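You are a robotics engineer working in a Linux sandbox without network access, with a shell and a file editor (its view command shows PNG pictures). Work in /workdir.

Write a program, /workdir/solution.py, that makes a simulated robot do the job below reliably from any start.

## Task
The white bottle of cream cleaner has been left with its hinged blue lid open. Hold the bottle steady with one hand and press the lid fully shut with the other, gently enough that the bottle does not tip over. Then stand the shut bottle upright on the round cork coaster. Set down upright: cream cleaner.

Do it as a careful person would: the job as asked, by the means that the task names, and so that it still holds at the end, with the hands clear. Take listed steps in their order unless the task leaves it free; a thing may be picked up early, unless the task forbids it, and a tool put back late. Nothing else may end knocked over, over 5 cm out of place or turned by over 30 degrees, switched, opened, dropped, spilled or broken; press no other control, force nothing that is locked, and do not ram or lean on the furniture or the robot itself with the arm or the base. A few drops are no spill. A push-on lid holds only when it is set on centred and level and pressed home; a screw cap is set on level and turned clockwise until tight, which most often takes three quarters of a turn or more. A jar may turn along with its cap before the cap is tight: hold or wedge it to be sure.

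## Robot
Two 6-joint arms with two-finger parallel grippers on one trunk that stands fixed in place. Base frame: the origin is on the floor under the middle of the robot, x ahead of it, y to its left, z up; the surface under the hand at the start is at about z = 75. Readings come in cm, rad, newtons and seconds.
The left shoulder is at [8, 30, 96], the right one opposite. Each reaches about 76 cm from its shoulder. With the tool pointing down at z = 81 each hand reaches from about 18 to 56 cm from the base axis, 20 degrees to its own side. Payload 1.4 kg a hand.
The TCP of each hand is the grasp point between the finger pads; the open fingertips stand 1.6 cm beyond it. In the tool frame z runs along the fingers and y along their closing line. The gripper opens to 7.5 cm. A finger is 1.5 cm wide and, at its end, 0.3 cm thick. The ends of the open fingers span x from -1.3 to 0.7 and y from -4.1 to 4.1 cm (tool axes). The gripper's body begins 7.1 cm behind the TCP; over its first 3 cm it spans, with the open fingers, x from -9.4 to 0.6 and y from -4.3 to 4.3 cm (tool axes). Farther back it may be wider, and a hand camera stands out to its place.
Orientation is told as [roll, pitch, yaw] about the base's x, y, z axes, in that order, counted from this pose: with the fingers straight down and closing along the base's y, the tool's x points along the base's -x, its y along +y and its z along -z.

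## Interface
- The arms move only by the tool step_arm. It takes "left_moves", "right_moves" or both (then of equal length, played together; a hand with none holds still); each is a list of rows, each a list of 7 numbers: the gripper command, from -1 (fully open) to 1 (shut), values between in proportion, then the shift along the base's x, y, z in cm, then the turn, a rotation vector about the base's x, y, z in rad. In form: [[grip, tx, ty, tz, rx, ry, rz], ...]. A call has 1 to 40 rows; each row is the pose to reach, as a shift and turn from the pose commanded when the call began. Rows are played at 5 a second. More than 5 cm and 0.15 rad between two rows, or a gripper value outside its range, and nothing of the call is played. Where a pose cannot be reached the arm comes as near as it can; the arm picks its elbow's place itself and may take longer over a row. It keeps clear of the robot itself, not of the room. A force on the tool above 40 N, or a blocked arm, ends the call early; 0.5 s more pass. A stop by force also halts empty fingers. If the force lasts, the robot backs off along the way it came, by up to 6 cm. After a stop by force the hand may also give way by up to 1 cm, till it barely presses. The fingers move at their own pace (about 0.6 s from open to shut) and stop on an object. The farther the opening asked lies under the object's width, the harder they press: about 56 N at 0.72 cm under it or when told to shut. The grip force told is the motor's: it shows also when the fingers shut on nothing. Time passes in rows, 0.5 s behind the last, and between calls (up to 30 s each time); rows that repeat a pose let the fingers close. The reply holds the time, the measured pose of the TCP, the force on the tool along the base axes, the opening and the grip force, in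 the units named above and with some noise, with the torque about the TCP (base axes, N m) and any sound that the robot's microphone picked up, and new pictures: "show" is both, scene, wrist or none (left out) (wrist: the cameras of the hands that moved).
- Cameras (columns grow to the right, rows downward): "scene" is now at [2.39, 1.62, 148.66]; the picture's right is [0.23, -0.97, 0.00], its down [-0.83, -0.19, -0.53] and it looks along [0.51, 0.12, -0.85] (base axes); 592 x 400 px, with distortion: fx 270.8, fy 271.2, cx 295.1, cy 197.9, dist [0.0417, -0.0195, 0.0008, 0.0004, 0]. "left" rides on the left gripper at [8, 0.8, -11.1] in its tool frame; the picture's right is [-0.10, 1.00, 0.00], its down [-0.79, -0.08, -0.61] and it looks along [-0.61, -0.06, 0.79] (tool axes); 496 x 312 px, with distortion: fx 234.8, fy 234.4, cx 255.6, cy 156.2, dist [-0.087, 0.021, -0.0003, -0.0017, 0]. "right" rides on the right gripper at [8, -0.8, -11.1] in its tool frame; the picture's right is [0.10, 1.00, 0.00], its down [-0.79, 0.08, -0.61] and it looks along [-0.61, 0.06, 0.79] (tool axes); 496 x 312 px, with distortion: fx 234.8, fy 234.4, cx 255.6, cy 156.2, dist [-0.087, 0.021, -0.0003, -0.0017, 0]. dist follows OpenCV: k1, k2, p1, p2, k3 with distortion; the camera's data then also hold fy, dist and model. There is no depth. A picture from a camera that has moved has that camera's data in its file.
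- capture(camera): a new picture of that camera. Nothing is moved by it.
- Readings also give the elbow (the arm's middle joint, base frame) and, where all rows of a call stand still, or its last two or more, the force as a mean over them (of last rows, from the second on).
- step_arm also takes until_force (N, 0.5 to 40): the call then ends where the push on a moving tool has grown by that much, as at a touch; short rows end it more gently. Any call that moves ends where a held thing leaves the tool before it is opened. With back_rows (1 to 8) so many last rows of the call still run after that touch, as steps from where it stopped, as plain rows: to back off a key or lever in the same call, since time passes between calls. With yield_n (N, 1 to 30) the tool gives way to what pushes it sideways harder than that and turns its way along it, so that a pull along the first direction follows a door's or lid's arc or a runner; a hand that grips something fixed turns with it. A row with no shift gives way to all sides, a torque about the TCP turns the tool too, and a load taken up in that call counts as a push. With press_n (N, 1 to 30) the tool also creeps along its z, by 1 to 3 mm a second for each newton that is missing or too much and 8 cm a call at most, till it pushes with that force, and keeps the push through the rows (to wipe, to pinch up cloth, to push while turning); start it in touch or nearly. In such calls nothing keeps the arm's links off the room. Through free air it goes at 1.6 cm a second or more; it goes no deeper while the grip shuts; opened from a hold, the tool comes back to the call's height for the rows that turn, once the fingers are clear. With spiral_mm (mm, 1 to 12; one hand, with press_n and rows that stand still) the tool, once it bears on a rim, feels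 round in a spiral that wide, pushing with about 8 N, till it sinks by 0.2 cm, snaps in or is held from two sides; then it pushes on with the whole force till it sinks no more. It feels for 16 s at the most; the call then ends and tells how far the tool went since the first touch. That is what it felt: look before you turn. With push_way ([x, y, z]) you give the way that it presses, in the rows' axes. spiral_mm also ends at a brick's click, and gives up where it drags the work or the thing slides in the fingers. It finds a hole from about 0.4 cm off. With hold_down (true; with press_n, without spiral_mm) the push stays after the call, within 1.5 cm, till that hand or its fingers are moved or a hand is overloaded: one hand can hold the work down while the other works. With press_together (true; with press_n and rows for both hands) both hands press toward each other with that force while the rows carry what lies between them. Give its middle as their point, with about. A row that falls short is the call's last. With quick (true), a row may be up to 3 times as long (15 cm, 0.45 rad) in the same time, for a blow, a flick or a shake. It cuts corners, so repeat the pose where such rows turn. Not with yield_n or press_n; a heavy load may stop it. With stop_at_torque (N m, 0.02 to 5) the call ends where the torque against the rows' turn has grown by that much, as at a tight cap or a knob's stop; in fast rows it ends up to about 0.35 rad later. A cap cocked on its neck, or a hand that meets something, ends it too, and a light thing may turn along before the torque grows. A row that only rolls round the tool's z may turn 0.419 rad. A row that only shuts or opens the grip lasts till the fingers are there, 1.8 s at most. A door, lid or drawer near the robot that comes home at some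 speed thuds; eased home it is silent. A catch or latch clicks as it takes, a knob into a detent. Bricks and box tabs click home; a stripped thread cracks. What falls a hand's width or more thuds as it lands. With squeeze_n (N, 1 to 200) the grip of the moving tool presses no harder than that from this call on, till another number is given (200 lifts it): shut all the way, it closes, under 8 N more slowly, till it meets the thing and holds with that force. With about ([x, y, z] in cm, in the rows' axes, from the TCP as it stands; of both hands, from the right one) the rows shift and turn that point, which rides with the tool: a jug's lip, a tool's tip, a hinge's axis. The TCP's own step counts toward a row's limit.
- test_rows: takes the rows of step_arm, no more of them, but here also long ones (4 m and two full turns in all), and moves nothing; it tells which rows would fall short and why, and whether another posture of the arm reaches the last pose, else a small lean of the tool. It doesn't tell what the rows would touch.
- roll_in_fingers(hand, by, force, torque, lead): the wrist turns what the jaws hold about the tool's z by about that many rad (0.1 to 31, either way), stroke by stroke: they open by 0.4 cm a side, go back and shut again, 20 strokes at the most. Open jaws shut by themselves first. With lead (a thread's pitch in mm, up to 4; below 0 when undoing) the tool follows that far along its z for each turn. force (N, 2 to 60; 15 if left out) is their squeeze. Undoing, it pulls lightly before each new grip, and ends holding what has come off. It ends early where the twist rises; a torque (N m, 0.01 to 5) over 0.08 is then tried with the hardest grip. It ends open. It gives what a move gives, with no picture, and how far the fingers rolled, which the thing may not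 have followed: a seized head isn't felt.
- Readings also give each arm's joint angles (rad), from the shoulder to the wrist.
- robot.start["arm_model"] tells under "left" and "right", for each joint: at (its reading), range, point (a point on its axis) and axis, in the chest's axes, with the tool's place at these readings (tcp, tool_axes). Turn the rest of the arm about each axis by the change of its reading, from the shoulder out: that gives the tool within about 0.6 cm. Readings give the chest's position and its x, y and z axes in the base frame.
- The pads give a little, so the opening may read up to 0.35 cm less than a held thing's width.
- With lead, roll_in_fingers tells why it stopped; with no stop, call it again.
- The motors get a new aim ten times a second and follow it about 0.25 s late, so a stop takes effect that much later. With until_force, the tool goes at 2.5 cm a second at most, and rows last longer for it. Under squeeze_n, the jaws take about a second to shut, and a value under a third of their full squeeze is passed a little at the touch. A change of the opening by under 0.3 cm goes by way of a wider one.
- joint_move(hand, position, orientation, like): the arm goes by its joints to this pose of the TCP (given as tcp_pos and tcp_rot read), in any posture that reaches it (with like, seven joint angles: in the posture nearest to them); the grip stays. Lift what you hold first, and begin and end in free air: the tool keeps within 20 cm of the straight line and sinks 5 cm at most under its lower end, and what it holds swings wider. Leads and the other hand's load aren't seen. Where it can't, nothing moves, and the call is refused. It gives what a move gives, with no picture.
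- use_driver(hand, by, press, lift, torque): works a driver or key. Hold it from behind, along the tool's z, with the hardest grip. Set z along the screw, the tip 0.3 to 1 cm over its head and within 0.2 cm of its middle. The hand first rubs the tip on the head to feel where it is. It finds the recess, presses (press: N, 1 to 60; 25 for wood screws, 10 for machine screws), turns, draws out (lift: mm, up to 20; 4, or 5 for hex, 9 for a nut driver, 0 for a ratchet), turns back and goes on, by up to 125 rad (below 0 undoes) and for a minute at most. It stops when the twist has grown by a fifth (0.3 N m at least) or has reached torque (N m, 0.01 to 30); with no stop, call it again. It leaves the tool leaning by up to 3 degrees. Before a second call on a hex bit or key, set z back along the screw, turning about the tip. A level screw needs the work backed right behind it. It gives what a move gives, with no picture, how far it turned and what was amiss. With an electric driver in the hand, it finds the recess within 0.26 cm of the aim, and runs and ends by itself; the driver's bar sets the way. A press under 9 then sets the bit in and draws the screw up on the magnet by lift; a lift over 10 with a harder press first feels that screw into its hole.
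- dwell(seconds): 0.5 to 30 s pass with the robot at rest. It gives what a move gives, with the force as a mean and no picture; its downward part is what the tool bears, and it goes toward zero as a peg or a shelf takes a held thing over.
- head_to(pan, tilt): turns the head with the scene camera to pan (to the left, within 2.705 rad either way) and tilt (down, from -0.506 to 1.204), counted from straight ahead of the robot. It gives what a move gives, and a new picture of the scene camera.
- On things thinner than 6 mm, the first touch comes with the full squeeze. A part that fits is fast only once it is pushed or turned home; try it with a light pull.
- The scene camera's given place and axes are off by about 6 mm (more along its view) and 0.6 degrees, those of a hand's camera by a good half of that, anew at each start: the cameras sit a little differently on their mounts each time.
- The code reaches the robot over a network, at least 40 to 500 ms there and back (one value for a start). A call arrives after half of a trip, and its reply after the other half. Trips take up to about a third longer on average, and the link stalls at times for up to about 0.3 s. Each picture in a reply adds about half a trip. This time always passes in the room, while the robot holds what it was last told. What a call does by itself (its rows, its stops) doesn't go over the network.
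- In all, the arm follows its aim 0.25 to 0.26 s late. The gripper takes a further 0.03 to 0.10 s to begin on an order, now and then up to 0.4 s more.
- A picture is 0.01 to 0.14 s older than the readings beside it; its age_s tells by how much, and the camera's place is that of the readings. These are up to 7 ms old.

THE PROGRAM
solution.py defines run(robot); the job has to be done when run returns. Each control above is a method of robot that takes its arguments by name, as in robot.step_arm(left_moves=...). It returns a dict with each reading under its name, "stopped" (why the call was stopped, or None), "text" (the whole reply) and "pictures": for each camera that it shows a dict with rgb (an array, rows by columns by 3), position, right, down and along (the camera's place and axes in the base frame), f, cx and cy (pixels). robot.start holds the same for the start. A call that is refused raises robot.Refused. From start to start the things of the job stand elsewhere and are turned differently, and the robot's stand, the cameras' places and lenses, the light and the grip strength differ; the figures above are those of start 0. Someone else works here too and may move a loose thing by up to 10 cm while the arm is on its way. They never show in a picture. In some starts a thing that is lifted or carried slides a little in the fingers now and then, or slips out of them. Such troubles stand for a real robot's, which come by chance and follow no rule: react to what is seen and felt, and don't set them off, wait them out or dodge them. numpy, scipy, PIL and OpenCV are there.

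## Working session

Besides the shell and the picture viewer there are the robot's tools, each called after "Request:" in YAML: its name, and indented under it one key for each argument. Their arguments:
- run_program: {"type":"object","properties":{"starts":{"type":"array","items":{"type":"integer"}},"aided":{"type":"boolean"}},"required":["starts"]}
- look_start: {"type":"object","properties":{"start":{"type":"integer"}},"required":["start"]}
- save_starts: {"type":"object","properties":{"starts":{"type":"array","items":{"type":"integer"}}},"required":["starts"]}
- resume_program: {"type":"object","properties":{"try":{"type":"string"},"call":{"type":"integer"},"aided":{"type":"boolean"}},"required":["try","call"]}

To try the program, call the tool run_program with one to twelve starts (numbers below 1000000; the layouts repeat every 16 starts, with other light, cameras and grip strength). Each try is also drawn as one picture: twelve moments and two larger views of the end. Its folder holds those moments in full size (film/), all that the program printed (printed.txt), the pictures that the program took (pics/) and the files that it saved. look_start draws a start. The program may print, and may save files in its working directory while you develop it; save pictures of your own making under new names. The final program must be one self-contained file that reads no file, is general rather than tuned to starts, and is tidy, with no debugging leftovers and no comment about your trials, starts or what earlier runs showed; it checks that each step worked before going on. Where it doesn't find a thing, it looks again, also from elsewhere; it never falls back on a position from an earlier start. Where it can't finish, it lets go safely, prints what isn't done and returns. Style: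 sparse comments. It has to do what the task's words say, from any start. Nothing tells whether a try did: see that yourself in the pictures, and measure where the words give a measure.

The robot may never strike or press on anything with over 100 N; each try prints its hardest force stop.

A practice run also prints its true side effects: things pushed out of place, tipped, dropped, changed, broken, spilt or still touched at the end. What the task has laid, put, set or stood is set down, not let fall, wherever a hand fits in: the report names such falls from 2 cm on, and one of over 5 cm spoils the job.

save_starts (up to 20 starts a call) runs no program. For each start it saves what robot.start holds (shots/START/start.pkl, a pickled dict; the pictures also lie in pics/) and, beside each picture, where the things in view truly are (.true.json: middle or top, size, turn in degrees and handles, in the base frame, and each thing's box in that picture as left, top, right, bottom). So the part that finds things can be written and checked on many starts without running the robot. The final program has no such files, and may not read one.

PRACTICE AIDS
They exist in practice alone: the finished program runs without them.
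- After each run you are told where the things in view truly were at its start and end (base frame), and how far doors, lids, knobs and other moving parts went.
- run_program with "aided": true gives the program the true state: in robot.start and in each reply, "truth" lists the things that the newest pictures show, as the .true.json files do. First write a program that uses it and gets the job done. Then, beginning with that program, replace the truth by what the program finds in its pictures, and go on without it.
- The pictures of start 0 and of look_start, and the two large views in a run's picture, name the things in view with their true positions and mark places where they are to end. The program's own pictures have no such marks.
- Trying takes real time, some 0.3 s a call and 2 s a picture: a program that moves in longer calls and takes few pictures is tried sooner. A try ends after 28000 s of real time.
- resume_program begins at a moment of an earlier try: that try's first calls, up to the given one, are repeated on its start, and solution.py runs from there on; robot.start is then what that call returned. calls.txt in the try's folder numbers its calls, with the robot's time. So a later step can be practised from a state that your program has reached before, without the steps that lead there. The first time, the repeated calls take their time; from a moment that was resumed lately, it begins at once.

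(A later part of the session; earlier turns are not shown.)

Request:
run_program:
  starts: [2000,2001,2002,2003,2004,2005,2006,2007]

```text
start 2000: the program ran to its end; ended at 123 s after 62 calls; force stops 0; side effects: none; picture: runs/028_start2000/film.png
truly, at the start (base frame, cm): cream cleaner middle [46.9, 0.9, 85.3], turned 167.0 degrees; cream cleaner flip lid middle [46.4, -1.1, 97.7], turned to 80.0 degrees (shut 0.0, open 150.0); coaster top [42.9, 16.1, 75.6], turned 68.0 degrees; coaster middle [42.9, 16.1, 75.3], turned 68.0 degrees; mug middle [56.5, -30.0, 79.7], turned -125.0 degrees; sundries drawer middle [44.7, -35.2, 63.8], slid to 0.0 (shut 0.0, open 31.0); cutlery drawer middle [44.7, 23.5, 63.8], slid to 0.0 (shut 0.0, open 31.0); tea bag middle [57.5, -46.5, 76.1]; saucer middle [57.5, -46.5, 76.0], turned -90.0 degrees; sugar bowl lid middle [57.0, -63.5, 82.6], turned -90.0 degrees; sugar bowl middle [57.0, -63.5, 78.2], turned -90.0 degrees; white tray middle [72.6, 47.9, 75.8], turned -87.0 degrees; face cloth middle [72.4, 49.3, 76.4], its own corners [[58.9, 44.6, 77.3], [59.1, 53.7, 77.3], [85.3, 53.6, 77.0], [85.0, 44.4, 76.7]], 36% lying open; kettle lid middle [79.1, 19.7, 92.5], turned -13.0 degrees; kettle base middle [78.9, 19.8, 76.1], turned -13.0 degrees; steel kettle middle [81.6, 19.2, 85.2], turned -13.0 degrees
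truly, at the end (base frame, cm): cream cleaner middle [42.9, 16.1, 85.8], turned 150.0 degrees; cream cleaner flip lid middle [42.9, 16.1, 96.6], turned to -0.0 degrees (shut 0.0, open 150.0); mug middle [56.5, -30.0, 79.7], turned -125.0 degrees; coaster middle [43.1, 16.0, 75.3], turned 68.0 degrees; tea bag middle [57.5, -46.5, 76.1]; saucer middle [57.5, -46.5, 76.0], turned -90.0 degrees; sundries drawer middle [44.7, -35.2, 63.8], slid to 0.0 (shut 0.0, open 31.0); cutlery drawer middle [44.7, 23.5, 63.8], slid to 0.0 (shut 0.0, open 31.0); sugar bowl lid middle [57.0, -63.5, 82.6], turned -90.0 degrees; sugar bowl middle [57.0, -63.5, 78.2], turned -90.0 degrees
truly, parts that move: cream cleaner flip lid turns from 0 (shut) to 150 (open) degrees: 80 at the start, -0 to 80 on the way, -0 at the end; sundries drawer slides from 0 (shut) to 310 (open) mm: 0 at the start, 0 to 0 on the way, 0 at the end; cutlery drawer slides from 0 (shut) to 310 (open) mm: 0 at the start, 0 to 0 on the way, 0 at the end; kettle switch turns from 0 (shut) to 14 (open) degrees: 0 at the start, 0 to 0 on the way, 0 at the end
Taking a new grip: the left arm was stopped in row 16 (left hand): the held thing left the tool; the commanded pose is now the measured one
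Done: the lid is shut and the bottle stands on the coaster.

start 2001: the program ran to its end; ended at 147 s after 71 calls; force stops 0; side effects: none; picture: runs/028_start2001/film.png
truly, at the start (base frame, cm): cream cleaner middle [42.1, -5.8, 85.3], turned -180.0 degrees; cream cleaner flip lid middle [42.1, -7.8, 97.7], turned to 80.0 degrees (shut 0.0, open 150.0); coaster top [38.5, 5.4, 75.6], turned -162.0 degrees; mug middle [56.5, -40.0, 79.7], turned -125.0 degrees; coaster middle [38.5, 5.4, 75.3], turned -162.0 degrees; sundries drawer middle [44.7, -45.2, 63.8], slid to 0.0 (shut 0.0, open 31.0); cutlery drawer middle [44.7, 13.5, 63.8], slid to 0.0 (shut 0.0, open 31.0); tea bag middle [57.5, -56.5, 76.1]; saucer middle [57.5, -56.5, 76.0], turned -90.0 degrees; face cloth middle [72.4, 39.3, 76.4], its own corners [[58.9, 34.6, 77.3], [59.1, 43.7, 77.3], [85.3, 43.6, 77.0], [85.0, 34.4, 76.7]], 36% lying open; white tray middle [72.6, 37.9, 75.8], turned -87.0 degrees; water bottle middle [77.4, -18.9, 85.4], turned 162.0 degrees; bottle cap middle [77.4, -18.9, 95.5], turned 162.0 degrees; kettle lid middle [79.1, 9.7, 92.5], turned -13.0 degrees
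truly, at the end (base frame, cm): cream cleaner middle [38.7, 5.7, 85.8], turned 130.0 degrees; cream cleaner flip lid middle [38.8, 5.8, 96.6], turned to -0.0 degrees (shut 0.0, open 150.0); coaster top [38.5, 5.4, 75.6], turned -162.0 degrees; mug middle [56.5, -40.0, 79.7], turned -125.0 degrees; coaster middle [38.5, 5.4, 75.3], turned -162.0 degrees; cutlery drawer middle [44.7, 13.5, 63.8], slid to 0.0 (shut 0.0, open 31.0); sundries drawer middle [44.7, -45.2, 63.8], slid to 0.0 (shut 0.0, open 31.0); tea bag middle [57.5, -56.5, 76.1]; saucer middle [57.5, -56.5, 76.0], turned -90.0 degrees; face cloth middle [72.4, 39.3, 76.4], its own corners [[58.9, 34.6, 77.3], [59.1, 43.7, 77.3], [85.3, 43.6, 77.0], [85.0, 34.4, 76.7]], 36% lying open; white tray middle [72.6, 37.9, 75.8], turned -87.0 degrees
truly, parts that move: cream cleaner flip lid turns from 0 (shut) to 150 (open) degrees: 80 at the start, -0 to 80 on the way, -0 at the end; sundries drawer slides from 0 (shut) to 310 (open) mm: 0 at the start, 0 to 0 on the way, 0 at the end; cutlery drawer slides from 0 (shut) to 310 (open) mm: 0 at the start, 0 to 0 on the way, 0 at the end
Done: the lid is shut and the bottle stands on the coaster.

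start 2002: the program ran to its end; ended at 107 s after 60 calls; force stops 0; side effects: none; picture: runs/028_start2002/film.png
truly, at the start (base frame, cm): cream cleaner middle [49.3, -1.3, 85.3], turned -13.0 degrees; cream cleaner flip lid middle [49.8, 0.7, 97.7], turned to 80.0 degrees (shut 0.0, open 150.0); coaster top [44.9, 25.8, 75.6], turned -25.0 degrees; coaster middle [44.9, 25.8, 75.3], turned -25.0 degrees; mug middle [56.5, -30.0, 79.7], turned -125.0 degrees; cutlery drawer middle [44.7, 23.5, 63.8], slid to 0.0 (shut 0.0, open 31.0); tea bag middle [57.5, -46.5, 76.1]; saucer middle [57.5, -46.5, 76.0], turned -90.0 degrees; sugar bowl lid middle [57.0, -63.5, 82.6], turned -90.0 degrees; sugar bowl middle [57.0, -63.5, 78.2], turned -90.0 degrees; white tray middle [72.6, 47.9, 75.8], turned -87.0 degrees; face cloth middle [72.4, 49.3, 76.4], its own corners [[58.9, 44.6, 77.3], [59.1, 53.7, 77.3], [85.3, 53.6, 77.0], [85.0, 44.4, 76.7]], 36% lying open; kettle lid middle [79.1, 19.7, 92.5], turned -13.0 degrees; kettle base middle [78.9, 19.8, 76.1], turned -13.0 degrees; steel kettle middle [81.6, 19.2, 85.2], turned -13.0 degrees; water bottle middle [77.4, -8.9, 85.4], turned 162.0 degrees
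truly, at the end (base frame, cm): cream cleaner middle [44.1, 25.4, 85.8], turned -23.0 degrees; cream cleaner flip lid middle [44.1, 25.4, 96.6], turned to -0.0 degrees (shut 0.0, open 150.0); coaster middle [44.9, 25.8, 75.3], turned -25.0 degrees; mug middle [56.5, -30.0, 79.7], turned -125.0 degrees; tea bag middle [57.5, -46.5, 76.1]; saucer middle [57.5, -46.5, 76.0], turned -90.0 degrees; sundries drawer middle [44.7, -35.2, 63.8], slid to 0.0 (shut 0.0, open 31.0); cutlery drawer middle [44.7, 23.5, 63.8], slid to 0.0 (shut 0.0, open 31.0); sugar bowl lid middle [57.0, -63.5, 82.6], turned -90.0 degrees; sugar bowl middle [57.0, -63.5, 78.2], turned -90.0 degrees
truly, parts that move: cream cleaner flip lid turns from 0 (shut) to 150 (open) degrees: 80 at the start, -0 to 80 on the way, -0 at the end; cutlery drawer slides from 0 (shut) to 310 (open) mm: 0 at the start, 0 to 0 on the way, 0 at the end; sundries drawer slides from 0 (shut) to 310 (open) mm: 0 at the start, 0 to 0 on the way, 0 at the end; kettle switch turns from 0 (shut) to 14 (open) degrees: 0 at the start, 0 to 0 on the way, 0 at the end
Done: the lid is shut and the bottle stands on the coaster.

start 2003: the program ran to its end; ended at 110 s after 57 calls; force stops 0; side effects: none; picture: runs/028_start2003/film.png
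truly, at the start (base frame, cm): cream cleaner middle [47.5, -11.1, 85.3], turned -77.0 degrees; cream cleaner flip lid middle [49.5, -10.6, 97.7], turned to 80.0 degrees (shut 0.0, open 150.0); coaster top [47.7, 4.5, 75.6], turned -80.0 degrees; coaster middle [47.7, 4.5, 75.3], turned -80.0 degrees; mug middle [66.5, -40.0, 79.7], turned -125.0 degrees; sundries drawer middle [54.7, -45.2, 63.8], slid to 0.0 (shut 0.0, open 31.0); cutlery drawer middle [54.7, 13.5, 63.8], slid to 0.0 (shut 0.0, open 31.0); tea bag middle [67.5, -56.5, 76.1]; saucer middle [67.5, -56.5, 76.0], turned -90.0 degrees
truly, at the end (base frame, cm): cream cleaner middle [46.6, 4.3, 85.8], turned -77.0 degrees; cream cleaner flip lid middle [46.5, 4.3, 96.6], turned to -0.0 degrees (shut 0.0, open 150.0); coaster top [47.8, 4.4, 75.6], turned -80.0 degrees; mug middle [66.5, -40.0, 79.7], turned -125.0 degrees; coaster middle [47.8, 4.4, 75.3], turned -80.0 degrees; sundries drawer middle [54.7, -45.2, 63.8], slid to 0.0 (shut 0.0, open 31.0)
truly, parts that move: cream cleaner flip lid turns from 0 (shut) to 150 (open) degrees: 80 at the start, -0 to 80 on the way, -0 at the end; sundries drawer slides from 0 (shut) to 310 (open) mm: 0 at the start, 0 to 0 on the way, 0 at the end; cutlery drawer slides from 0 (shut) to 310 (open) mm: 0 at the start, 0 to 0 on the way, 0 at the end
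Done: the lid is shut and the bottle stands on the coaster.

start 2004: the program ran to its end; ended at 86 s after 45 calls; force stops 0; side effects: none; picture: runs/028_start2004/film.png
truly, at the start (base frame, cm): cream cleaner middle [44.4, -1.0, 85.3], turned 93.0 degrees; cream cleaner flip lid middle [42.4, -1.1, 97.7], turned to 80.0 degrees (shut 0.0, open 150.0); coaster top [48.2, 16.8, 75.6], turned 38.0 degrees; mug middle [56.5, -30.0, 79.7], turned -125.0 degrees; coaster middle [48.2, 16.8, 75.3], turned 38.0 degrees; sundries drawer middle [44.7, -35.2, 63.8], slid to 0.0 (shut 0.0, open 31.0); cutlery drawer middle [44.7, 23.5, 63.8], slid to 0.0 (shut 0.0, open 31.0); tea bag middle [57.5, -46.5, 76.1]; saucer middle [57.5, -46.5, 76.0], turned -90.0 degrees; sugar bowl lid middle [57.0, -63.5, 82.6], turned -90.0 degrees; sugar bowl middle [57.0, -63.5, 78.2], turned -90.0 degrees; white tray middle [72.6, 47.9, 75.8], turned -87.0 degrees; face cloth middle [72.4, 49.3, 76.4], its own corners [[58.9, 44.6, 77.3], [59.1, 53.7, 77.3], [85.3, 53.6, 77.0], [85.0, 44.4, 76.7]], 36% lying open; kettle lid middle [79.1, 19.7, 92.5], turned -13.0 degrees; kettle base middle [78.9, 19.8, 76.1], turned -13.0 degrees; steel kettle middle [81.6, 19.2, 85.2], turned -13.0 degrees
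truly, at the end (base frame, cm): cream cleaner middle [47.2, 16.5, 85.8], turned 92.0 degrees; cream cleaner flip lid middle [47.2, 16.5, 96.6], turned to -0.0 degrees (shut 0.0, open 150.0); mug middle [56.5, -30.0, 79.7], turned -125.0 degrees; coaster middle [48.2, 16.8, 75.3], turned 38.0 degrees; tea bag middle [57.5, -46.5, 76.1]; saucer middle [57.5, -46.5, 76.0], turned -90.0 degrees; cutlery drawer middle [44.7, 23.5, 63.8], slid to 0.0 (shut 0.0, open 31.0); sundries drawer middle [44.7, -35.2, 63.8], slid to 0.0 (shut 0.0, open 31.0); sugar bowl lid middle [57.0, -63.5, 82.6], turned -90.0 degrees; sugar bowl middle [57.0, -63.5, 78.2], turned -90.0 degrees
truly, parts that move: cream cleaner flip lid turns from 0 (shut) to 150 (open) degrees: 80 at the start, -0 to 80 on the way, -0 at the end; sundries drawer slides from 0 (shut) to 310 (open) mm: 0 at the start, 0 to 0 on the way, 0 at the end; cutlery drawer slides from 0 (shut) to 310 (open) mm: 0 at the start, 0 to 0 on the way, 0 at the end; kettle switch turns from 0 (shut) to 14 (open) degrees: 0 at the start, 0 to 0 on the way, 0 at the end
Done: the lid is shut and the bottle stands on the coaster.

start 2005: the program ran to its end; ended at 108 s after 65 calls; force stops 0; side effects: none; picture: runs/028_start2005/film.png
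truly, at the start (base frame, cm): cream cleaner middle [57.5, -10.3, 85.3], turned 104.0 degrees; cream cleaner flip lid middle [55.5, -10.8, 97.7], turned to 80.0 degrees (shut 0.0, open 150.0); coaster top [46.9, 11.6, 75.6], turned 40.0 degrees; coaster middle [46.9, 11.6, 75.3], turned 40.0 degrees; mug middle [66.5, -35.0, 79.7], turned -125.0 degrees; sundries drawer middle [54.7, -40.2, 63.8], slid to 0.0 (shut 0.0, open 31.0); cutlery drawer middle [54.7, 18.5, 63.8], slid to 0.0 (shut 0.0, open 31.0); tea bag middle [67.5, -51.5, 76.1]; saucer middle [67.5, -51.5, 76.0], turned -90.0 degrees
truly, at the end (base frame, cm): cream cleaner middle [46.0, 11.6, 85.8], turned 106.0 degrees; cream cleaner flip lid middle [46.0, 11.6, 96.6], turned to -0.0 degrees (shut 0.0, open 150.0); coaster middle [47.0, 11.5, 75.3], turned 40.0 degrees; mug middle [66.5, -35.0, 79.7], turned -125.0 degrees; sundries drawer middle [54.7, -40.2, 63.8], slid to 0.0 (shut 0.0, open 31.0); cutlery drawer middle [54.7, 18.5, 63.8], slid to 0.0 (shut 0.0, open 31.0); tea bag middle [67.5, -51.5, 76.1]; saucer middle [67.5, -51.5, 76.0], turned -90.0 degrees
truly, parts that move: cream cleaner flip lid turns from 0 (shut) to 150 (open) degrees: 80 at the start, -0 to 80 on the way, -0 at the end; sundries drawer slides from 0 (shut) to 310 (open) mm: 0 at the start, 0 to 0 on the way, 0 at the end; cutlery drawer slides from 0 (shut) to 310 (open) mm: 0 at the start, 0 to 0 on the way, 0 at the end
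Done: the lid is shut and the bottle stands on the coaster.

start 2006: the program ran to its end; ended at 117 s after 49 calls; force stops 0; side effects: none; picture: runs/028_start2006/film.png
truly, at the start (base frame, cm): cream cleaner middle [46.6, -1.5, 85.3], turned 72.0 degrees; cream cleaner flip lid middle [44.7, -0.9, 97.7], turned to 80.0 degrees (shut 0.0, open 150.0); coaster top [51.4, 12.5, 75.6], turned -98.0 degrees; mug middle [61.5, -30.0, 79.7], turned -125.0 degrees; coaster middle [51.4, 12.5, 75.3], turned -98.0 degrees; sundries drawer middle [49.7, -35.2, 63.8], slid to 0.0 (shut 0.0, open 31.0); cutlery drawer middle [49.7, 23.5, 63.8], slid to 0.0 (shut 0.0, open 31.0); tea bag middle [62.5, -46.5, 76.1]; saucer middle [62.5, -46.5, 76.0], turned -90.0 degrees; sugar bowl lid middle [62.0, -63.5, 82.6], turned -90.0 degrees; sugar bowl middle [62.0, -63.5, 78.2], turned -90.0 degrees; white tray middle [77.6, 47.9, 75.8], turned -87.0 degrees; face cloth middle [77.4, 49.3, 76.4], its own corners [[63.9, 44.6, 77.3], [64.1, 53.7, 77.3], [90.3, 53.6, 77.0], [90.0, 44.4, 76.7]], 36% lying open
truly, at the end (base frame, cm): cream cleaner middle [51.3, 12.4, 85.8], turned 68.0 degrees; cream cleaner flip lid middle [51.4, 12.4, 96.6], turned to -0.0 degrees (shut 0.0, open 150.0); coaster top [51.5, 12.6, 75.6], turned -98.0 degrees; mug middle [61.5, -30.0, 79.7], turned -125.0 degrees; coaster middle [51.5, 12.6, 75.3], turned -98.0 degrees; tea bag middle [62.5, -46.5, 76.1]; saucer middle [62.5, -46.5, 76.0], turned -90.0 degrees; sundries drawer middle [49.7, -35.2, 63.8], slid to 0.0 (shut 0.0, open 31.0); cutlery drawer middle [49.7, 23.5, 63.8], slid to 0.0 (shut 0.0, open 31.0); sugar bowl lid middle [62.0, -63.5, 82.6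], turned -90.0 degrees
truly, parts that move: cream cleaner flip lid turns from 0 (shut) to 150 (open) degrees: 80 at the start, -0 to 80 on the way, -0 at the end; sundries drawer slides from 0 (shut) to 310 (open) mm: 0 at the start, 0 to 0 on the way, 0 at the end; cutlery drawer slides from 0 (shut) to 310 (open) mm: 0 at the start, 0 to 0 on the way, 0 at the end; kettle switch turns from 0 (shut) to 14 (open) degrees: 0 at the start, 0 to 0 on the way, 0 at the end
Done: the lid is shut and the bottle stands on the coaster.

start 2007: the program ran to its end; ended at 112 s after 58 calls; force stops 0; side effects: none; picture: runs/028_start2007/film.png
truly, at the start (base frame, cm): cream cleaner middle [41.8, -3.4, 85.3], turned 19.0 degrees; cream cleaner flip lid middle [41.1, -1.5, 97.7], turned to 80.0 degrees (shut 0.0, open 150.0); coaster top [48.9, 10.5, 75.6], turned -90.0 degrees; mug middle [61.5, -30.0, 79.7], turned -125.0 degrees; coaster middle [48.9, 10.5, 75.3], turned -90.0 degrees; sundries drawer middle [49.7, -35.2, 63.8], slid to 0.0 (shut 0.0, open 31.0); cutlery drawer middle [49.7, 23.5, 63.8], slid to 0.0 (shut 0.0, open 31.0); saucer middle [62.5, -46.5, 76.0], turned -90.0 degrees; sugar bowl lid middle [62.0, -63.5, 82.6], turned -90.0 degrees; sugar bowl middle [62.0, -63.5, 78.2], turned -90.0 degrees; white tray middle [77.6, 47.9, 75.8], turned -87.0 degrees; face cloth middle [77.4, 49.3, 76.4], its own corners [[63.9, 44.6, 77.3], [64.1, 53.7, 77.3], [90.3, 53.6, 77.0], [90.0, 44.4, 76.7]], 36% lying open
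truly, at the end (base frame, cm): cream cleaner middle [48.7, 10.0, 85.8], turned 61.0 degrees; cream cleaner flip lid middle [48.7, 10.0, 96.6], turned to -0.0 degrees (shut 0.0, open 150.0); mug middle [61.5, -30.0, 79.7], turned -125.0 degrees; coaster middle [48.9, 10.5, 75.3], turned -90.0 degrees; cutlery drawer middle [49.7, 23.5, 63.8], slid to 0.0 (shut 0.0, open 31.0); tea bag middle [62.5, -46.5, 76.1]; saucer middle [62.5, -46.5, 76.0], turned -90.0 degrees; sundries drawer middle [49.7, -35.2, 63.8], slid to 0.0 (shut 0.0, open 31.0); sugar bowl lid middle [62.0, -63.5, 82.6], turned -90.0 degrees
truly, parts that move: cream cleaner flip lid turns from 0 (shut) to 150 (open) degrees: 80 at the start, -0 to 80 on the way, -0 at the end; sundries drawer slides from 0 (shut) to 310 (open) mm: 0 at the start, 0 to 0 on the way, 0 at the end; cutlery drawer slides from 0 (shut) to 310 (open) mm: 0 at the start, 0 to 0 on the way, 0 at the end
Taking a new grip: the right arm was stopped in row 9 (right hand): the held thing left the tool; the commanded pose is now the measured one
Done: the lid is shut and the bottle stands on the coaster.
```

View /workdir/runs/028_start2007/film.png

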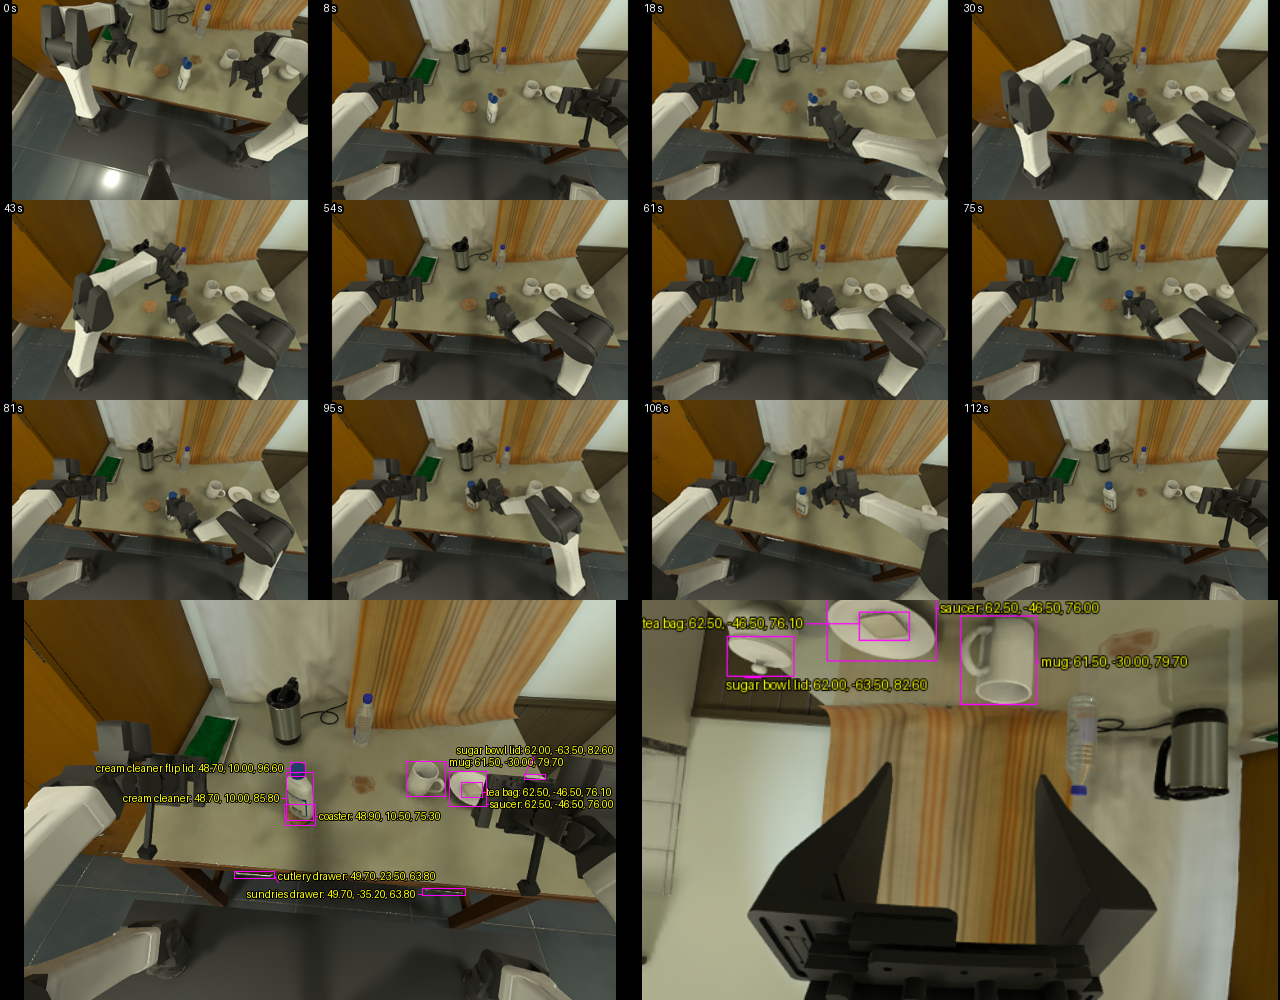

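Request:
run_program:
  starts: [2008,2009,2010,2011,2012,2013,2014,2015]

```text
start 2008: the program ran to its end; ended at 96 s after 53 calls; force stops 0; side effects: none; picture: runs/029_start2008/film.png
truly, at the start (base frame, cm): cream cleaner middle [52.2, -6.6, 85.3], turned 81.0 degrees; cream cleaner flip lid middle [50.2, -6.3, 97.7], turned to 80.0 degrees (shut 0.0, open 150.0); coaster top [52.9, 13.6, 75.6], turned 109.0 degrees; coaster middle [52.9, 13.6, 75.3], turned 109.0 degrees; mug middle [66.5, -40.0, 79.7], turned -125.0 degrees; sundries drawer middle [54.7, -45.2, 63.8], slid to 0.0 (shut 0.0, open 31.0); cutlery drawer middle [54.7, 13.5, 63.8], slid to 0.0 (shut 0.0, open 31.0); tea bag middle [67.5, -56.5, 76.1]; saucer middle [67.5, -56.5, 76.0], turned -90.0 degrees
truly, at the end (base frame, cm): cream cleaner middle [52.5, 14.2, 85.8], turned 79.0 degrees; cream cleaner flip lid middle [52.5, 14.2, 96.6], turned to -0.0 degrees (shut 0.0, open 150.0); coaster middle [53.0, 13.8, 75.3], turned 109.0 degrees; mug middle [66.5, -40.0, 79.7], turned -125.0 degrees; sundries drawer middle [54.7, -45.2, 63.8], slid to 0.0 (shut 0.0, open 31.0)
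truly, parts that move: cream cleaner flip lid turns from 0 (shut) to 150 (open) degrees: 80 at the start, -0 to 80 on the way, -0 at the end; sundries drawer slides from 0 (shut) to 310 (open) mm: 0 at the start, 0 to 0 on the way, 0 at the end; cutlery drawer slides from 0 (shut) to 310 (open) mm: 0 at the start, 0 to 0 on the way, 0 at the end
Done: the lid is shut and the bottle stands on the coaster.

start 2009: the program ran to its end; ended at 106 s after 48 calls; force stops 0; side effects: none; picture: runs/029_start2009/film.png
truly, at the start (base frame, cm): cream cleaner middle [50.6, -6.5, 85.3], turned 12.0 degrees; cream cleaner flip lid middle [50.2, -4.5, 97.7], turned to 80.0 degrees (shut 0.0, open 150.0); coaster top [42.0, 8.3, 75.6], turned 7.0 degrees; coaster middle [42.0, 8.3, 75.3], turned 7.0 degrees; mug middle [61.5, -40.0, 79.7], turned -125.0 degrees; sundries drawer middle [49.7, -45.2, 63.8], slid to 0.0 (shut 0.0, open 31.0); cutlery drawer middle [49.7, 13.5, 63.8], slid to 0.0 (shut 0.0, open 31.0); tea bag middle [62.5, -56.5, 76.1]; saucer middle [62.5, -56.5, 76.0], turned -90.0 degrees; face cloth middle [77.4, 39.3, 76.4], its own corners [[63.9, 34.6, 77.3], [64.1, 43.7, 77.3], [90.3, 43.6, 77.0], [90.0, 34.4, 76.7]], 36% lying open; white tray middle [77.6, 37.9, 75.8], turned -87.0 degrees; water bottle middle [82.4, -18.9, 85.4], turned 162.0 degrees; bottle cap middle [82.4, -18.9, 95.5], turned 162.0 degrees
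truly, at the end (base frame, cm): cream cleaner middle [42.5, 8.4, 85.8], turned 62.0 degrees; cream cleaner flip lid middle [42.5, 8.4, 96.6], turned to -0.0 degrees (shut 0.0, open 150.0); mug middle [61.5, -40.0, 79.7], turned -125.0 degrees; coaster middle [42.0, 8.4, 75.3], turned 7.0 degrees; sundries drawer middle [49.7, -45.2, 63.8], slid to 0.0 (shut 0.0, open 31.0); tea bag middle [62.5, -56.5, 76.1]; saucer middle [62.5, -56.5, 76.0], turned -90.0 degrees; cutlery drawer middle [49.7, 13.5, 63.8], slid to 0.0 (shut 0.0, open 31.0)
truly, parts that move: cream cleaner flip lid turns from 0 (shut) to 150 (open) degrees: 80 at the start, -0 to 80 on the way, -0 at the end; sundries drawer slides from 0 (shut) to 310 (open) mm: 0 at the start, 0 to 0 on the way, 0 at the end; cutlery drawer slides from 0 (shut) to 310 (open) mm: 0 at the start, 0 to 0 on the way, 0 at the end; kettle switch turns from 0 (shut) to 14 (open) degrees: 0 at the start, 0 to 0 on the way, 0 at the end
Done: the lid is shut and the bottle stands on the coaster.

start 2010: the program ran to its end; ended at 89 s after 50 calls; force stops 0; side effects: none; picture: runs/029_start2010/film.png
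truly, at the start (base frame, cm): cream cleaner middle [47.9, -7.8, 85.3], turned 83.0 degrees; cream cleaner flip lid middle [45.9, -7.5, 97.7], turned to 80.0 degrees (shut 0.0, open 150.0); coaster top [48.6, 13.2, 75.6], turned 41.0 degrees; coaster middle [48.6, 13.2, 75.3], turned 41.0 degrees; mug middle [61.5, -40.0, 79.7], turned -125.0 degrees; sundries drawer middle [49.7, -45.2, 63.8], slid to 0.0 (shut 0.0, open 31.0); cutlery drawer middle [49.7, 13.5, 63.8], slid to 0.0 (shut 0.0, open 31.0); tea bag middle [62.5, -56.5, 76.1]; saucer middle [62.5, -56.5, 76.0], turned -90.0 degrees; face cloth middle [77.4, 39.3, 76.4], its own corners [[63.9, 34.6, 77.3], [64.1, 43.7, 77.3], [90.3, 43.6, 77.0], [90.0, 34.4, 76.7]], 36% lying open; white tray middle [77.6, 37.9, 75.8], turned -87.0 degrees; water bottle middle [82.4, -18.9, 85.4], turned 162.0 degrees; bottle cap middle [82.4, -18.9, 95.5], turned 162.0 degrees
truly, at the end (base frame, cm): cream cleaner middle [47.8, 13.5, 85.8], turned 81.0 degrees; cream cleaner flip lid middle [47.8, 13.5, 96.6], turned to -0.0 degrees (shut 0.0, open 150.0); mug middle [61.5, -40.0, 79.7], turned -125.0 degrees; coaster middle [48.6, 13.3, 75.3], turned 41.0 degrees; sundries drawer middle [49.7, -45.2, 63.8], slid to 0.0 (shut 0.0, open 31.0); tea bag middle [62.5, -56.5, 76.1]; saucer middle [62.5, -56.5, 76.0], turned -90.0 degrees; cutlery drawer middle [49.7, 13.5, 63.8], slid to 0.0 (shut 0.0, open 31.0)
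truly, parts that move: cream cleaner flip lid turns from 0 (shut) to 150 (open) degrees: 80 at the start, -0 to 80 on the way, -0 at the end; sundries drawer slides from 0 (shut) to 310 (open) mm: 0 at the start, 0 to 0 on the way, 0 at the end; cutlery drawer slides from 0 (shut) to 310 (open) mm: 0 at the start, 0 to 0 on the way, 0 at the end; kettle switch turns from 0 (shut) to 14 (open) degrees: 0 at the start, 0 to 0 on the way, 0 at the end
Done: the lid is shut and the bottle stands on the coaster.

start 2011: the program ran to its end; ended at 167 s after 89 calls; force stops 0; side effects: none; picture: runs/029_start2011/film.png
truly, at the start (base frame, cm): cream cleaner middle [50.9, -3.2, 85.3], turned -29.0 degrees; cream cleaner flip lid middle [51.9, -1.4, 97.7], turned to 80.0 degrees (shut 0.0, open 150.0); coaster top [45.2, 16.1, 75.6], turned 5.0 degrees; coaster middle [45.2, 16.1, 75.3], turned 5.0 degrees; mug middle [61.5, -30.0, 79.7], turned -125.0 degrees; sundries drawer middle [49.7, -35.2, 63.8], slid to 0.0 (shut 0.0, open 31.0); cutlery drawer middle [49.7, 23.5, 63.8], slid to 0.0 (shut 0.0, open 31.0); saucer middle [62.5, -46.5, 76.0], turned -90.0 degrees; sugar bowl lid middle [62.0, -63.5, 82.6], turned -90.0 degrees; sugar bowl middle [62.0, -63.5, 78.2], turned -90.0 degrees; white tray middle [77.6, 47.9, 75.8], turned -87.0 degrees; face cloth middle [77.4, 49.3, 76.4], its own corners [[63.9, 44.6, 77.3], [64.1, 53.7, 77.3], [90.3, 53.6, 77.0], [90.0, 44.4, 76.7]], 36% lying open
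truly, at the end (base frame, cm): cream cleaner middle [45.7, 16.0, 85.8], turned -34.0 degrees; cream cleaner flip lid middle [45.7, 15.9, 96.6], turned to -0.0 degrees (shut 0.0, open 150.0); coaster top [45.2, 16.1, 75.6], turned 5.0 degrees; coaster middle [45.2, 16.1, 75.3], turned 5.0 degrees; mug middle [61.5, -30.0, 79.7], turned -125.0 degrees; tea bag middle [62.5, -46.5, 76.1]; cutlery drawer middle [49.7, 23.5, 63.8], slid to 0.0 (shut 0.0, open 31.0); saucer middle [62.5, -46.5, 76.0], turned -90.0 degrees; sundries drawer middle [49.7, -35.2, 63.8], slid to 0.0 (shut 0.0, open 31.0); sugar bowl lid middle [62.0, -63.5, 82.6], turned -90.0 degrees
truly, parts that move: cream cleaner flip lid turns from 0 (shut) to 150 (open) degrees: 80 at the start, -0 to 80 on the way, -0 at the end; sundries drawer slides from 0 (shut) to 310 (open) mm: 0 at the start, 0 to 0 on the way, 0 at the end; cutlery drawer slides from 0 (shut) to 310 (open) mm: 0 at the start, 0 to 0 on the way, 0 at the end; kettle switch turns from 0 (shut) to 14 (open) degrees: 0 at the start, 0 to 0 on the way, 0 at the end
Taking a new grip: the bottle has slipped
Taking a new grip: the left arm was stopped in row 5 (left hand): the held thing left the tool; the commanded pose is now the measured one
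Done: the lid is shut and the bottle stands on the coaster.

start 2012: the program ran to its end; ended at 99 s after 51 calls; force stops 0; side effects: none; picture: runs/029_start2012/film.png
truly, at the start (base frame, cm): cream cleaner middle [55.2, -6.3, 85.3], turned 25.0 degrees; cream cleaner flip lid middle [54.4, -4.5, 97.7], turned to 80.0 degrees (shut 0.0, open 150.0); coaster top [69.3, 3.0, 75.6], turned -137.0 degrees; mug middle [47.0, -40.0, 79.7], turned -170.0 degrees; tea bag middle [36.1, -52.3, 76.1]; sundries drawer middle [35.0, -35.3, 63.8], slid to 0.0 (shut 0.0, open 31.0); saucer middle [36.1, -52.3, 76.0], turned -135.0 degrees; water bottle middle [76.7, -39.8, 85.4], turned 117.0 degrees; bottle cap middle [76.7, -39.8, 95.5], turned 117.0 degrees; coaster middle [69.3, 3.0, 75.3], turned -137.0 degrees
truly, at the end (base frame, cm): cream cleaner middle [69.4, 2.9, 85.8], turned 33.0 degrees; cream cleaner flip lid middle [69.4, 2.9, 96.6], turned to -0.0 degrees (shut 0.0, open 150.0); coaster top [69.5, 3.1, 75.6], turned -137.0 degrees; mug middle [47.0, -40.0, 79.7], turned -170.0 degrees; tea bag middle [36.1, -52.3, 76.1]; saucer middle [36.1, -52.3, 76.0], turned -135.0 degrees; sundries drawer middle [35.0, -35.3, 63.8], slid to 0.0 (shut 0.0, open 31.0); sugar bowl lid middle [23.7, -64.0, 82.6], turned -135.0 degrees; sugar bowl middle [23.7, -64.0, 78.2], turned -135.0 degrees; bottle cap middle [76.7, -39.8, 95.5], turned 117.0 degrees; water bottle middle [76.7, -39.8, 85.4], turned 117.0 degrees
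truly, parts that move: cream cleaner flip lid turns from 0 (shut) to 150 (open) degrees: 80 at the start, -0 to 80 on the way, -0 at the end; sundries drawer slides from 0 (shut) to 310 (open) mm: 0 at the start, 0 to 0 on the way, 0 at the end; cutlery drawer slides from 0 (shut) to 310 (open) mm: 0 at the start, 0 to 0 on the way, 0 at the end
Done: the lid is shut and the bottle stands on the coaster.

start 2013: the program ran to its end; ended at 92 s after 51 calls; force stops 0; side effects: none; picture: runs/029_start2013/film.png
truly, at the start (base frame, cm): cream cleaner middle [48.1, -5.8, 85.3], turned 136.0 degrees; cream cleaner flip lid middle [46.7, -7.3, 97.7], turned to 80.0 degrees (shut 0.0, open 150.0); coaster top [47.7, 13.2, 75.6], turned 74.0 degrees; coaster middle [47.7, 13.2, 75.3], turned 74.0 degrees; mug middle [66.5, -30.0, 79.7], turned -125.0 degrees; sundries drawer middle [54.7, -35.2, 63.8], slid to 0.0 (shut 0.0, open 31.0); cutlery drawer middle [54.7, 23.5, 63.8], slid to 0.0 (shut 0.0, open 31.0); saucer middle [67.5, -46.5, 76.0], turned -90.0 degrees; sugar bowl lid middle [67.0, -63.5, 82.6], turned -90.0 degrees; sugar bowl middle [67.0, -63.5, 78.2], turned -90.0 degrees
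truly, at the end (base frame, cm): cream cleaner middle [47.0, 13.0, 85.8], turned 136.0 degrees; cream cleaner flip lid middle [47.0, 13.0, 96.6], turned to -0.0 degrees (shut 0.0, open 150.0); coaster middle [47.7, 13.2, 75.3], turned 74.0 degrees; mug middle [66.5, -30.0, 79.7], turned -125.0 degrees; cutlery drawer middle [54.7, 23.5, 63.8], slid to 0.0 (shut 0.0, open 31.0); sundries drawer middle [54.7, -35.2, 63.8], slid to 0.0 (shut 0.0, open 31.0); tea bag middle [67.5, -46.5, 76.1]; saucer middle [67.5, -46.5, 76.0], turned -90.0 degrees
truly, parts that move: cream cleaner flip lid turns from 0 (shut) to 150 (open) degrees: 80 at the start, -0 to 80 on the way, -0 at the end; sundries drawer slides from 0 (shut) to 310 (open) mm: 0 at the start, 0 to 0 on the way, 0 at the end; cutlery drawer slides from 0 (shut) to 310 (open) mm: 0 at the start, 0 to 0 on the way, 0 at the end
Done: the lid is shut and the bottle stands on the coaster.

start 2014: the program ran to its end; ended at 130 s after 54 calls; force stops 0; side effects: none; picture: runs/029_start2014/film.png
truly, at the start (base frame, cm): cream cleaner middle [52.5, -5.8, 85.3], turned -11.0 degrees; cream cleaner flip lid middle [52.9, -3.8, 97.7], turned to 80.0 degrees (shut 0.0, open 150.0); coaster top [51.5, 20.2, 75.6], turned 63.0 degrees; coaster middle [51.5, 20.2, 75.3], turned 63.0 degrees; mug middle [66.5, -35.0, 79.7], turned -125.0 degrees; sundries drawer middle [54.7, -40.2, 63.8], slid to 0.0 (shut 0.0, open 31.0); cutlery drawer middle [54.7, 18.5, 63.8], slid to 0.0 (shut 0.0, open 31.0); tea bag middle [67.5, -51.5, 76.1]; saucer middle [67.5, -51.5, 76.0], turned -90.0 degrees
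truly, at the end (base frame, cm): cream cleaner middle [51.3, 20.4, 85.8], turned -28.0 degrees; cream cleaner flip lid middle [51.3, 20.3, 96.6], turned to -0.0 degrees (shut 0.0, open 150.0); coaster middle [51.6, 20.2, 75.3], turned 63.0 degrees; mug middle [66.5, -35.0, 79.7], turned -125.0 degrees; sundries drawer middle [54.7, -40.2, 63.8], slid to 0.0 (shut 0.0, open 31.0); cutlery drawer middle [54.7, 18.5, 63.8], slid to 0.0 (shut 0.0, open 31.0); tea bag middle [67.5, -51.5, 76.1]; saucer middle [67.5, -51.5, 76.0], turned -90.0 degrees
truly, parts that move: cream cleaner flip lid turns from 0 (shut) to 150 (open) degrees: 80 at the start, -0 to 80 on the way, -0 at the end; sundries drawer slides from 0 (shut) to 310 (open) mm: 0 at the start, 0 to 0 on the way, 0 at the end; cutlery drawer slides from 0 (shut) to 310 (open) mm: 0 at the start, 0 to 0 on the way, 0 at the end
Done: the lid is shut and the bottle stands on the coaster.

start 2015: the program ran to its end; ended at 148 s after 80 calls; force stops 0; side effects: none; picture: runs/029_start2015/film.png
truly, at the start (base frame, cm): cream cleaner middle [41.2, -10.8, 85.3], turned -174.0 degrees; cream cleaner flip lid middle [41.4, -12.8, 97.7], turned to 80.0 degrees (shut 0.0, open 150.0); coaster top [44.2, 19.8, 75.6], turned -152.0 degrees; coaster middle [44.2, 19.8, 75.3], turned -152.0 degrees; mug middle [61.5, -35.0, 79.7], turned -125.0 degrees; sundries drawer middle [49.7, -40.2, 63.8], slid to 0.0 (shut 0.0, open 31.0); cutlery drawer middle [49.7, 18.5, 63.8], slid to 0.0 (shut 0.0, open 31.0); tea bag middle [62.5, -51.5, 76.1]; saucer middle [62.5, -51.5, 76.0], turned -90.0 degrees; white tray middle [77.6, 42.9, 75.8], turned -87.0 degrees; face cloth middle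 [77.4, 44.3, 76.4], its own corners [[63.9, 39.6, 77.3], [64.1, 48.7, 77.3], [90.3, 48.6, 77.0], [90.0, 39.4, 76.7]], 36% lying open; sugar bowl lid middle [62.0, -68.5, 82.6], turned -90.0 degrees
truly, at the end (base frame, cm): cream cleaner middle [43.8, 19.8, 85.8], turned 153.0 degrees; cream cleaner flip lid middle [43.9, 19.9, 96.6], turned to -0.0 degrees (shut 0.0, open 150.0); coaster middle [44.2, 19.8, 75.3], turned -152.0 degrees; mug middle [61.5, -35.0, 79.7], turned -125.0 degrees; sundries drawer middle [49.7, -40.2, 63.8], slid to 0.0 (shut 0.0, open 31.0); tea bag middle [62.5, -51.5, 76.1]; cutlery drawer middle [49.7, 18.5, 63.8], slid to 0.0 (shut 0.0, open 31.0); saucer middle [62.5, -51.5, 76.0], turned -90.0 degrees
truly, parts that move: cream cleaner flip lid turns from 0 (shut) to 150 (open) degrees: 80 at the start, -0 to 80 on the way, -0 at the end; sundries drawer slides from 0 (shut) to 310 (open) mm: 0 at the start, 0 to 0 on the way, 0 at the end; cutlery drawer slides from 0 (shut) to 310 (open) mm: 0 at the start, 0 to 0 on the way, 0 at the end
Done: the lid is shut and the bottle stands on the coaster.
```

View /workdir/runs/029_start2011/film.png

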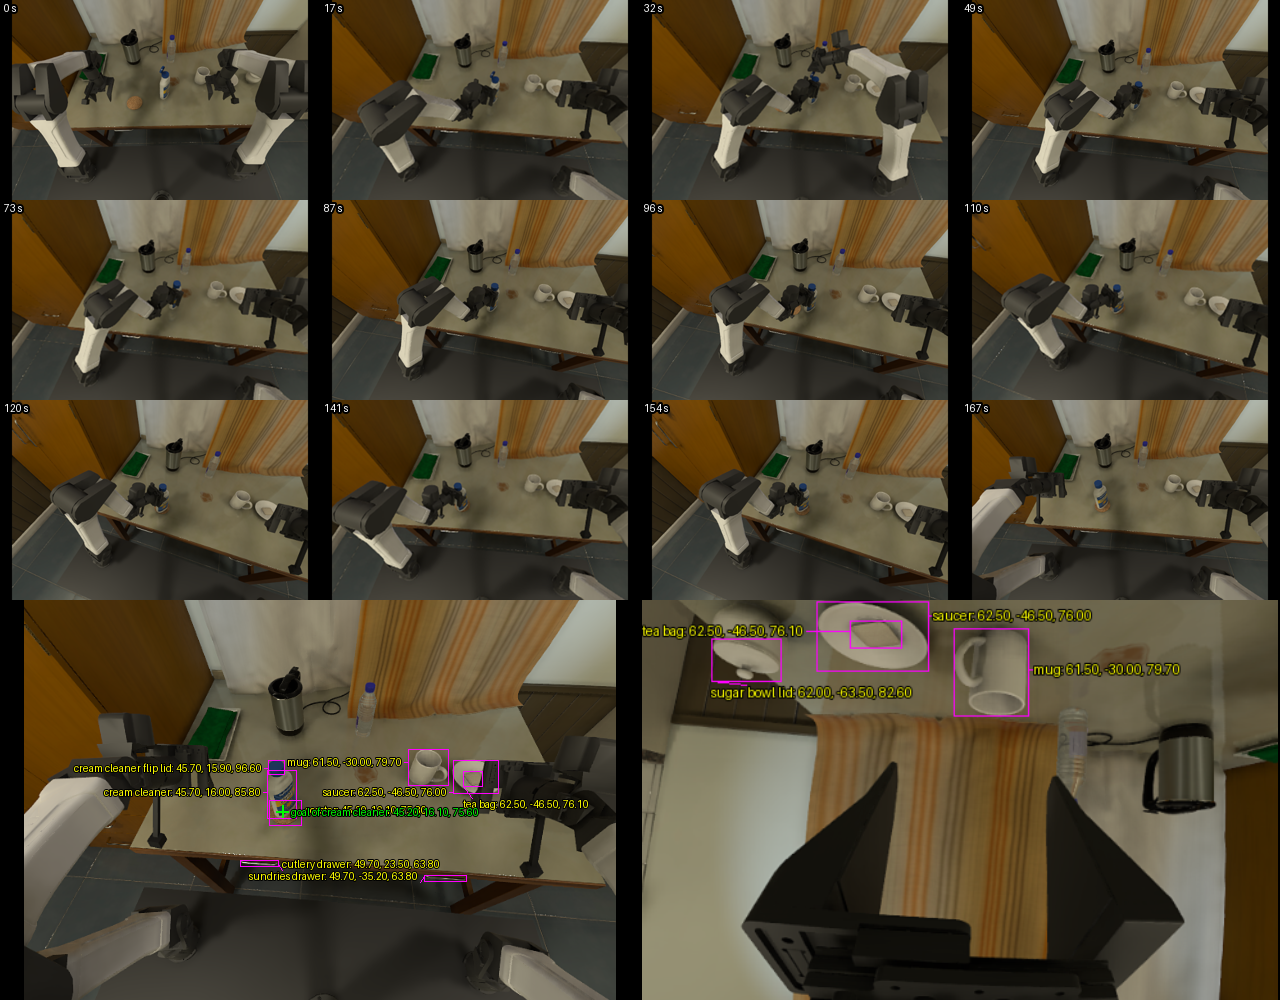

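```bash
cd /workdir && md5sum solution.py dev/final_v1.py && ls runs/029_start2011 && for d in runs/028_* runs/029_*; do echo "$d thud:$(grep -ci thud $d/calls.txt) blocked:$(grep -ci blocked $d/calls.txt) $(tr '\n' '|' < $d/printed.txt | cut -c1-150)"; done; head -5 runs/029_start2011/calls.txt | cut -c1-200
```

```text
a4695e65215a8e154862d4c4f2cd74d8  solution.py
a4695e65215a8e154862d4c4f2cd74d8  dev/final_v1.py
calls.txt
film
film.png
pics
printed.txt
solution.py
runs/028_start2000 thud:0 blocked:0 Taking a new grip: the left arm was stopped in row 16 (left hand): the held thing left the tool; the commanded pose is now the measured one|Done: the 
runs/028_start2001 thud:0 blocked:0 Done: the lid is shut and the bottle stands on the coaster.|
runs/028_start2002 thud:0 blocked:0 Done: the lid is shut and the bottle stands on the coaster.|
runs/028_start2003 thud:0 blocked:0 Done: the lid is shut and the bottle stands on the coaster.|
runs/028_start2004 thud:0 blocked:0 Done: the lid is shut and the bottle stands on the coaster.|
runs/028_start2005 thud:0 blocked:0 Done: the lid is shut and the bottle stands on the coaster.|
runs/028_start2006 thud:0 blocked:0 Done: the lid is shut and the bottle stands on the coaster.|
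runs/028_start2007 thud:0 blocked:0 Taking a new grip: the right arm was stopped in row 9 (right hand): the held thing left the tool; the commanded pose is now the measured one|Done: the
runs/029_start2008 thud:0 blocked:0 Done: the lid is shut and the bottle stands on the coaster.|
runs/029_start2009 thud:0 blocked:0 Done: the lid is shut and the bottle stands on the coaster.|
runs/029_start2010 thud:0 blocked:0 Done: the lid is shut and the bottle stands on the coaster.|
runs/029_start2011 thud:0 blocked:0 Taking a new grip: the bottle has slipped|Taking a new grip: the left arm was stopped in row 5 (left hand): the held thing left the tool; the commande
runs/029_start2012 thud:0 blocked:0 Done: the lid is shut and the bottle stands on the coaster.|
runs/029_start2013 thud:0 blocked:0 Done: the lid is shut and the bottle stands on the coaster.|
runs/029_start2014 thud:0 blocked:0 Done: the lid is shut and the bottle stands on the coaster.|
runs/029_start2015 thud:0 blocked:0 Done: the lid is shut and the bottle stands on the coaster.|
1 3.2 s step_arm
2 6.5 s step_arm
3 7.7 s head_to
4 12.4 s step_arm
5 12.6 s capture
```

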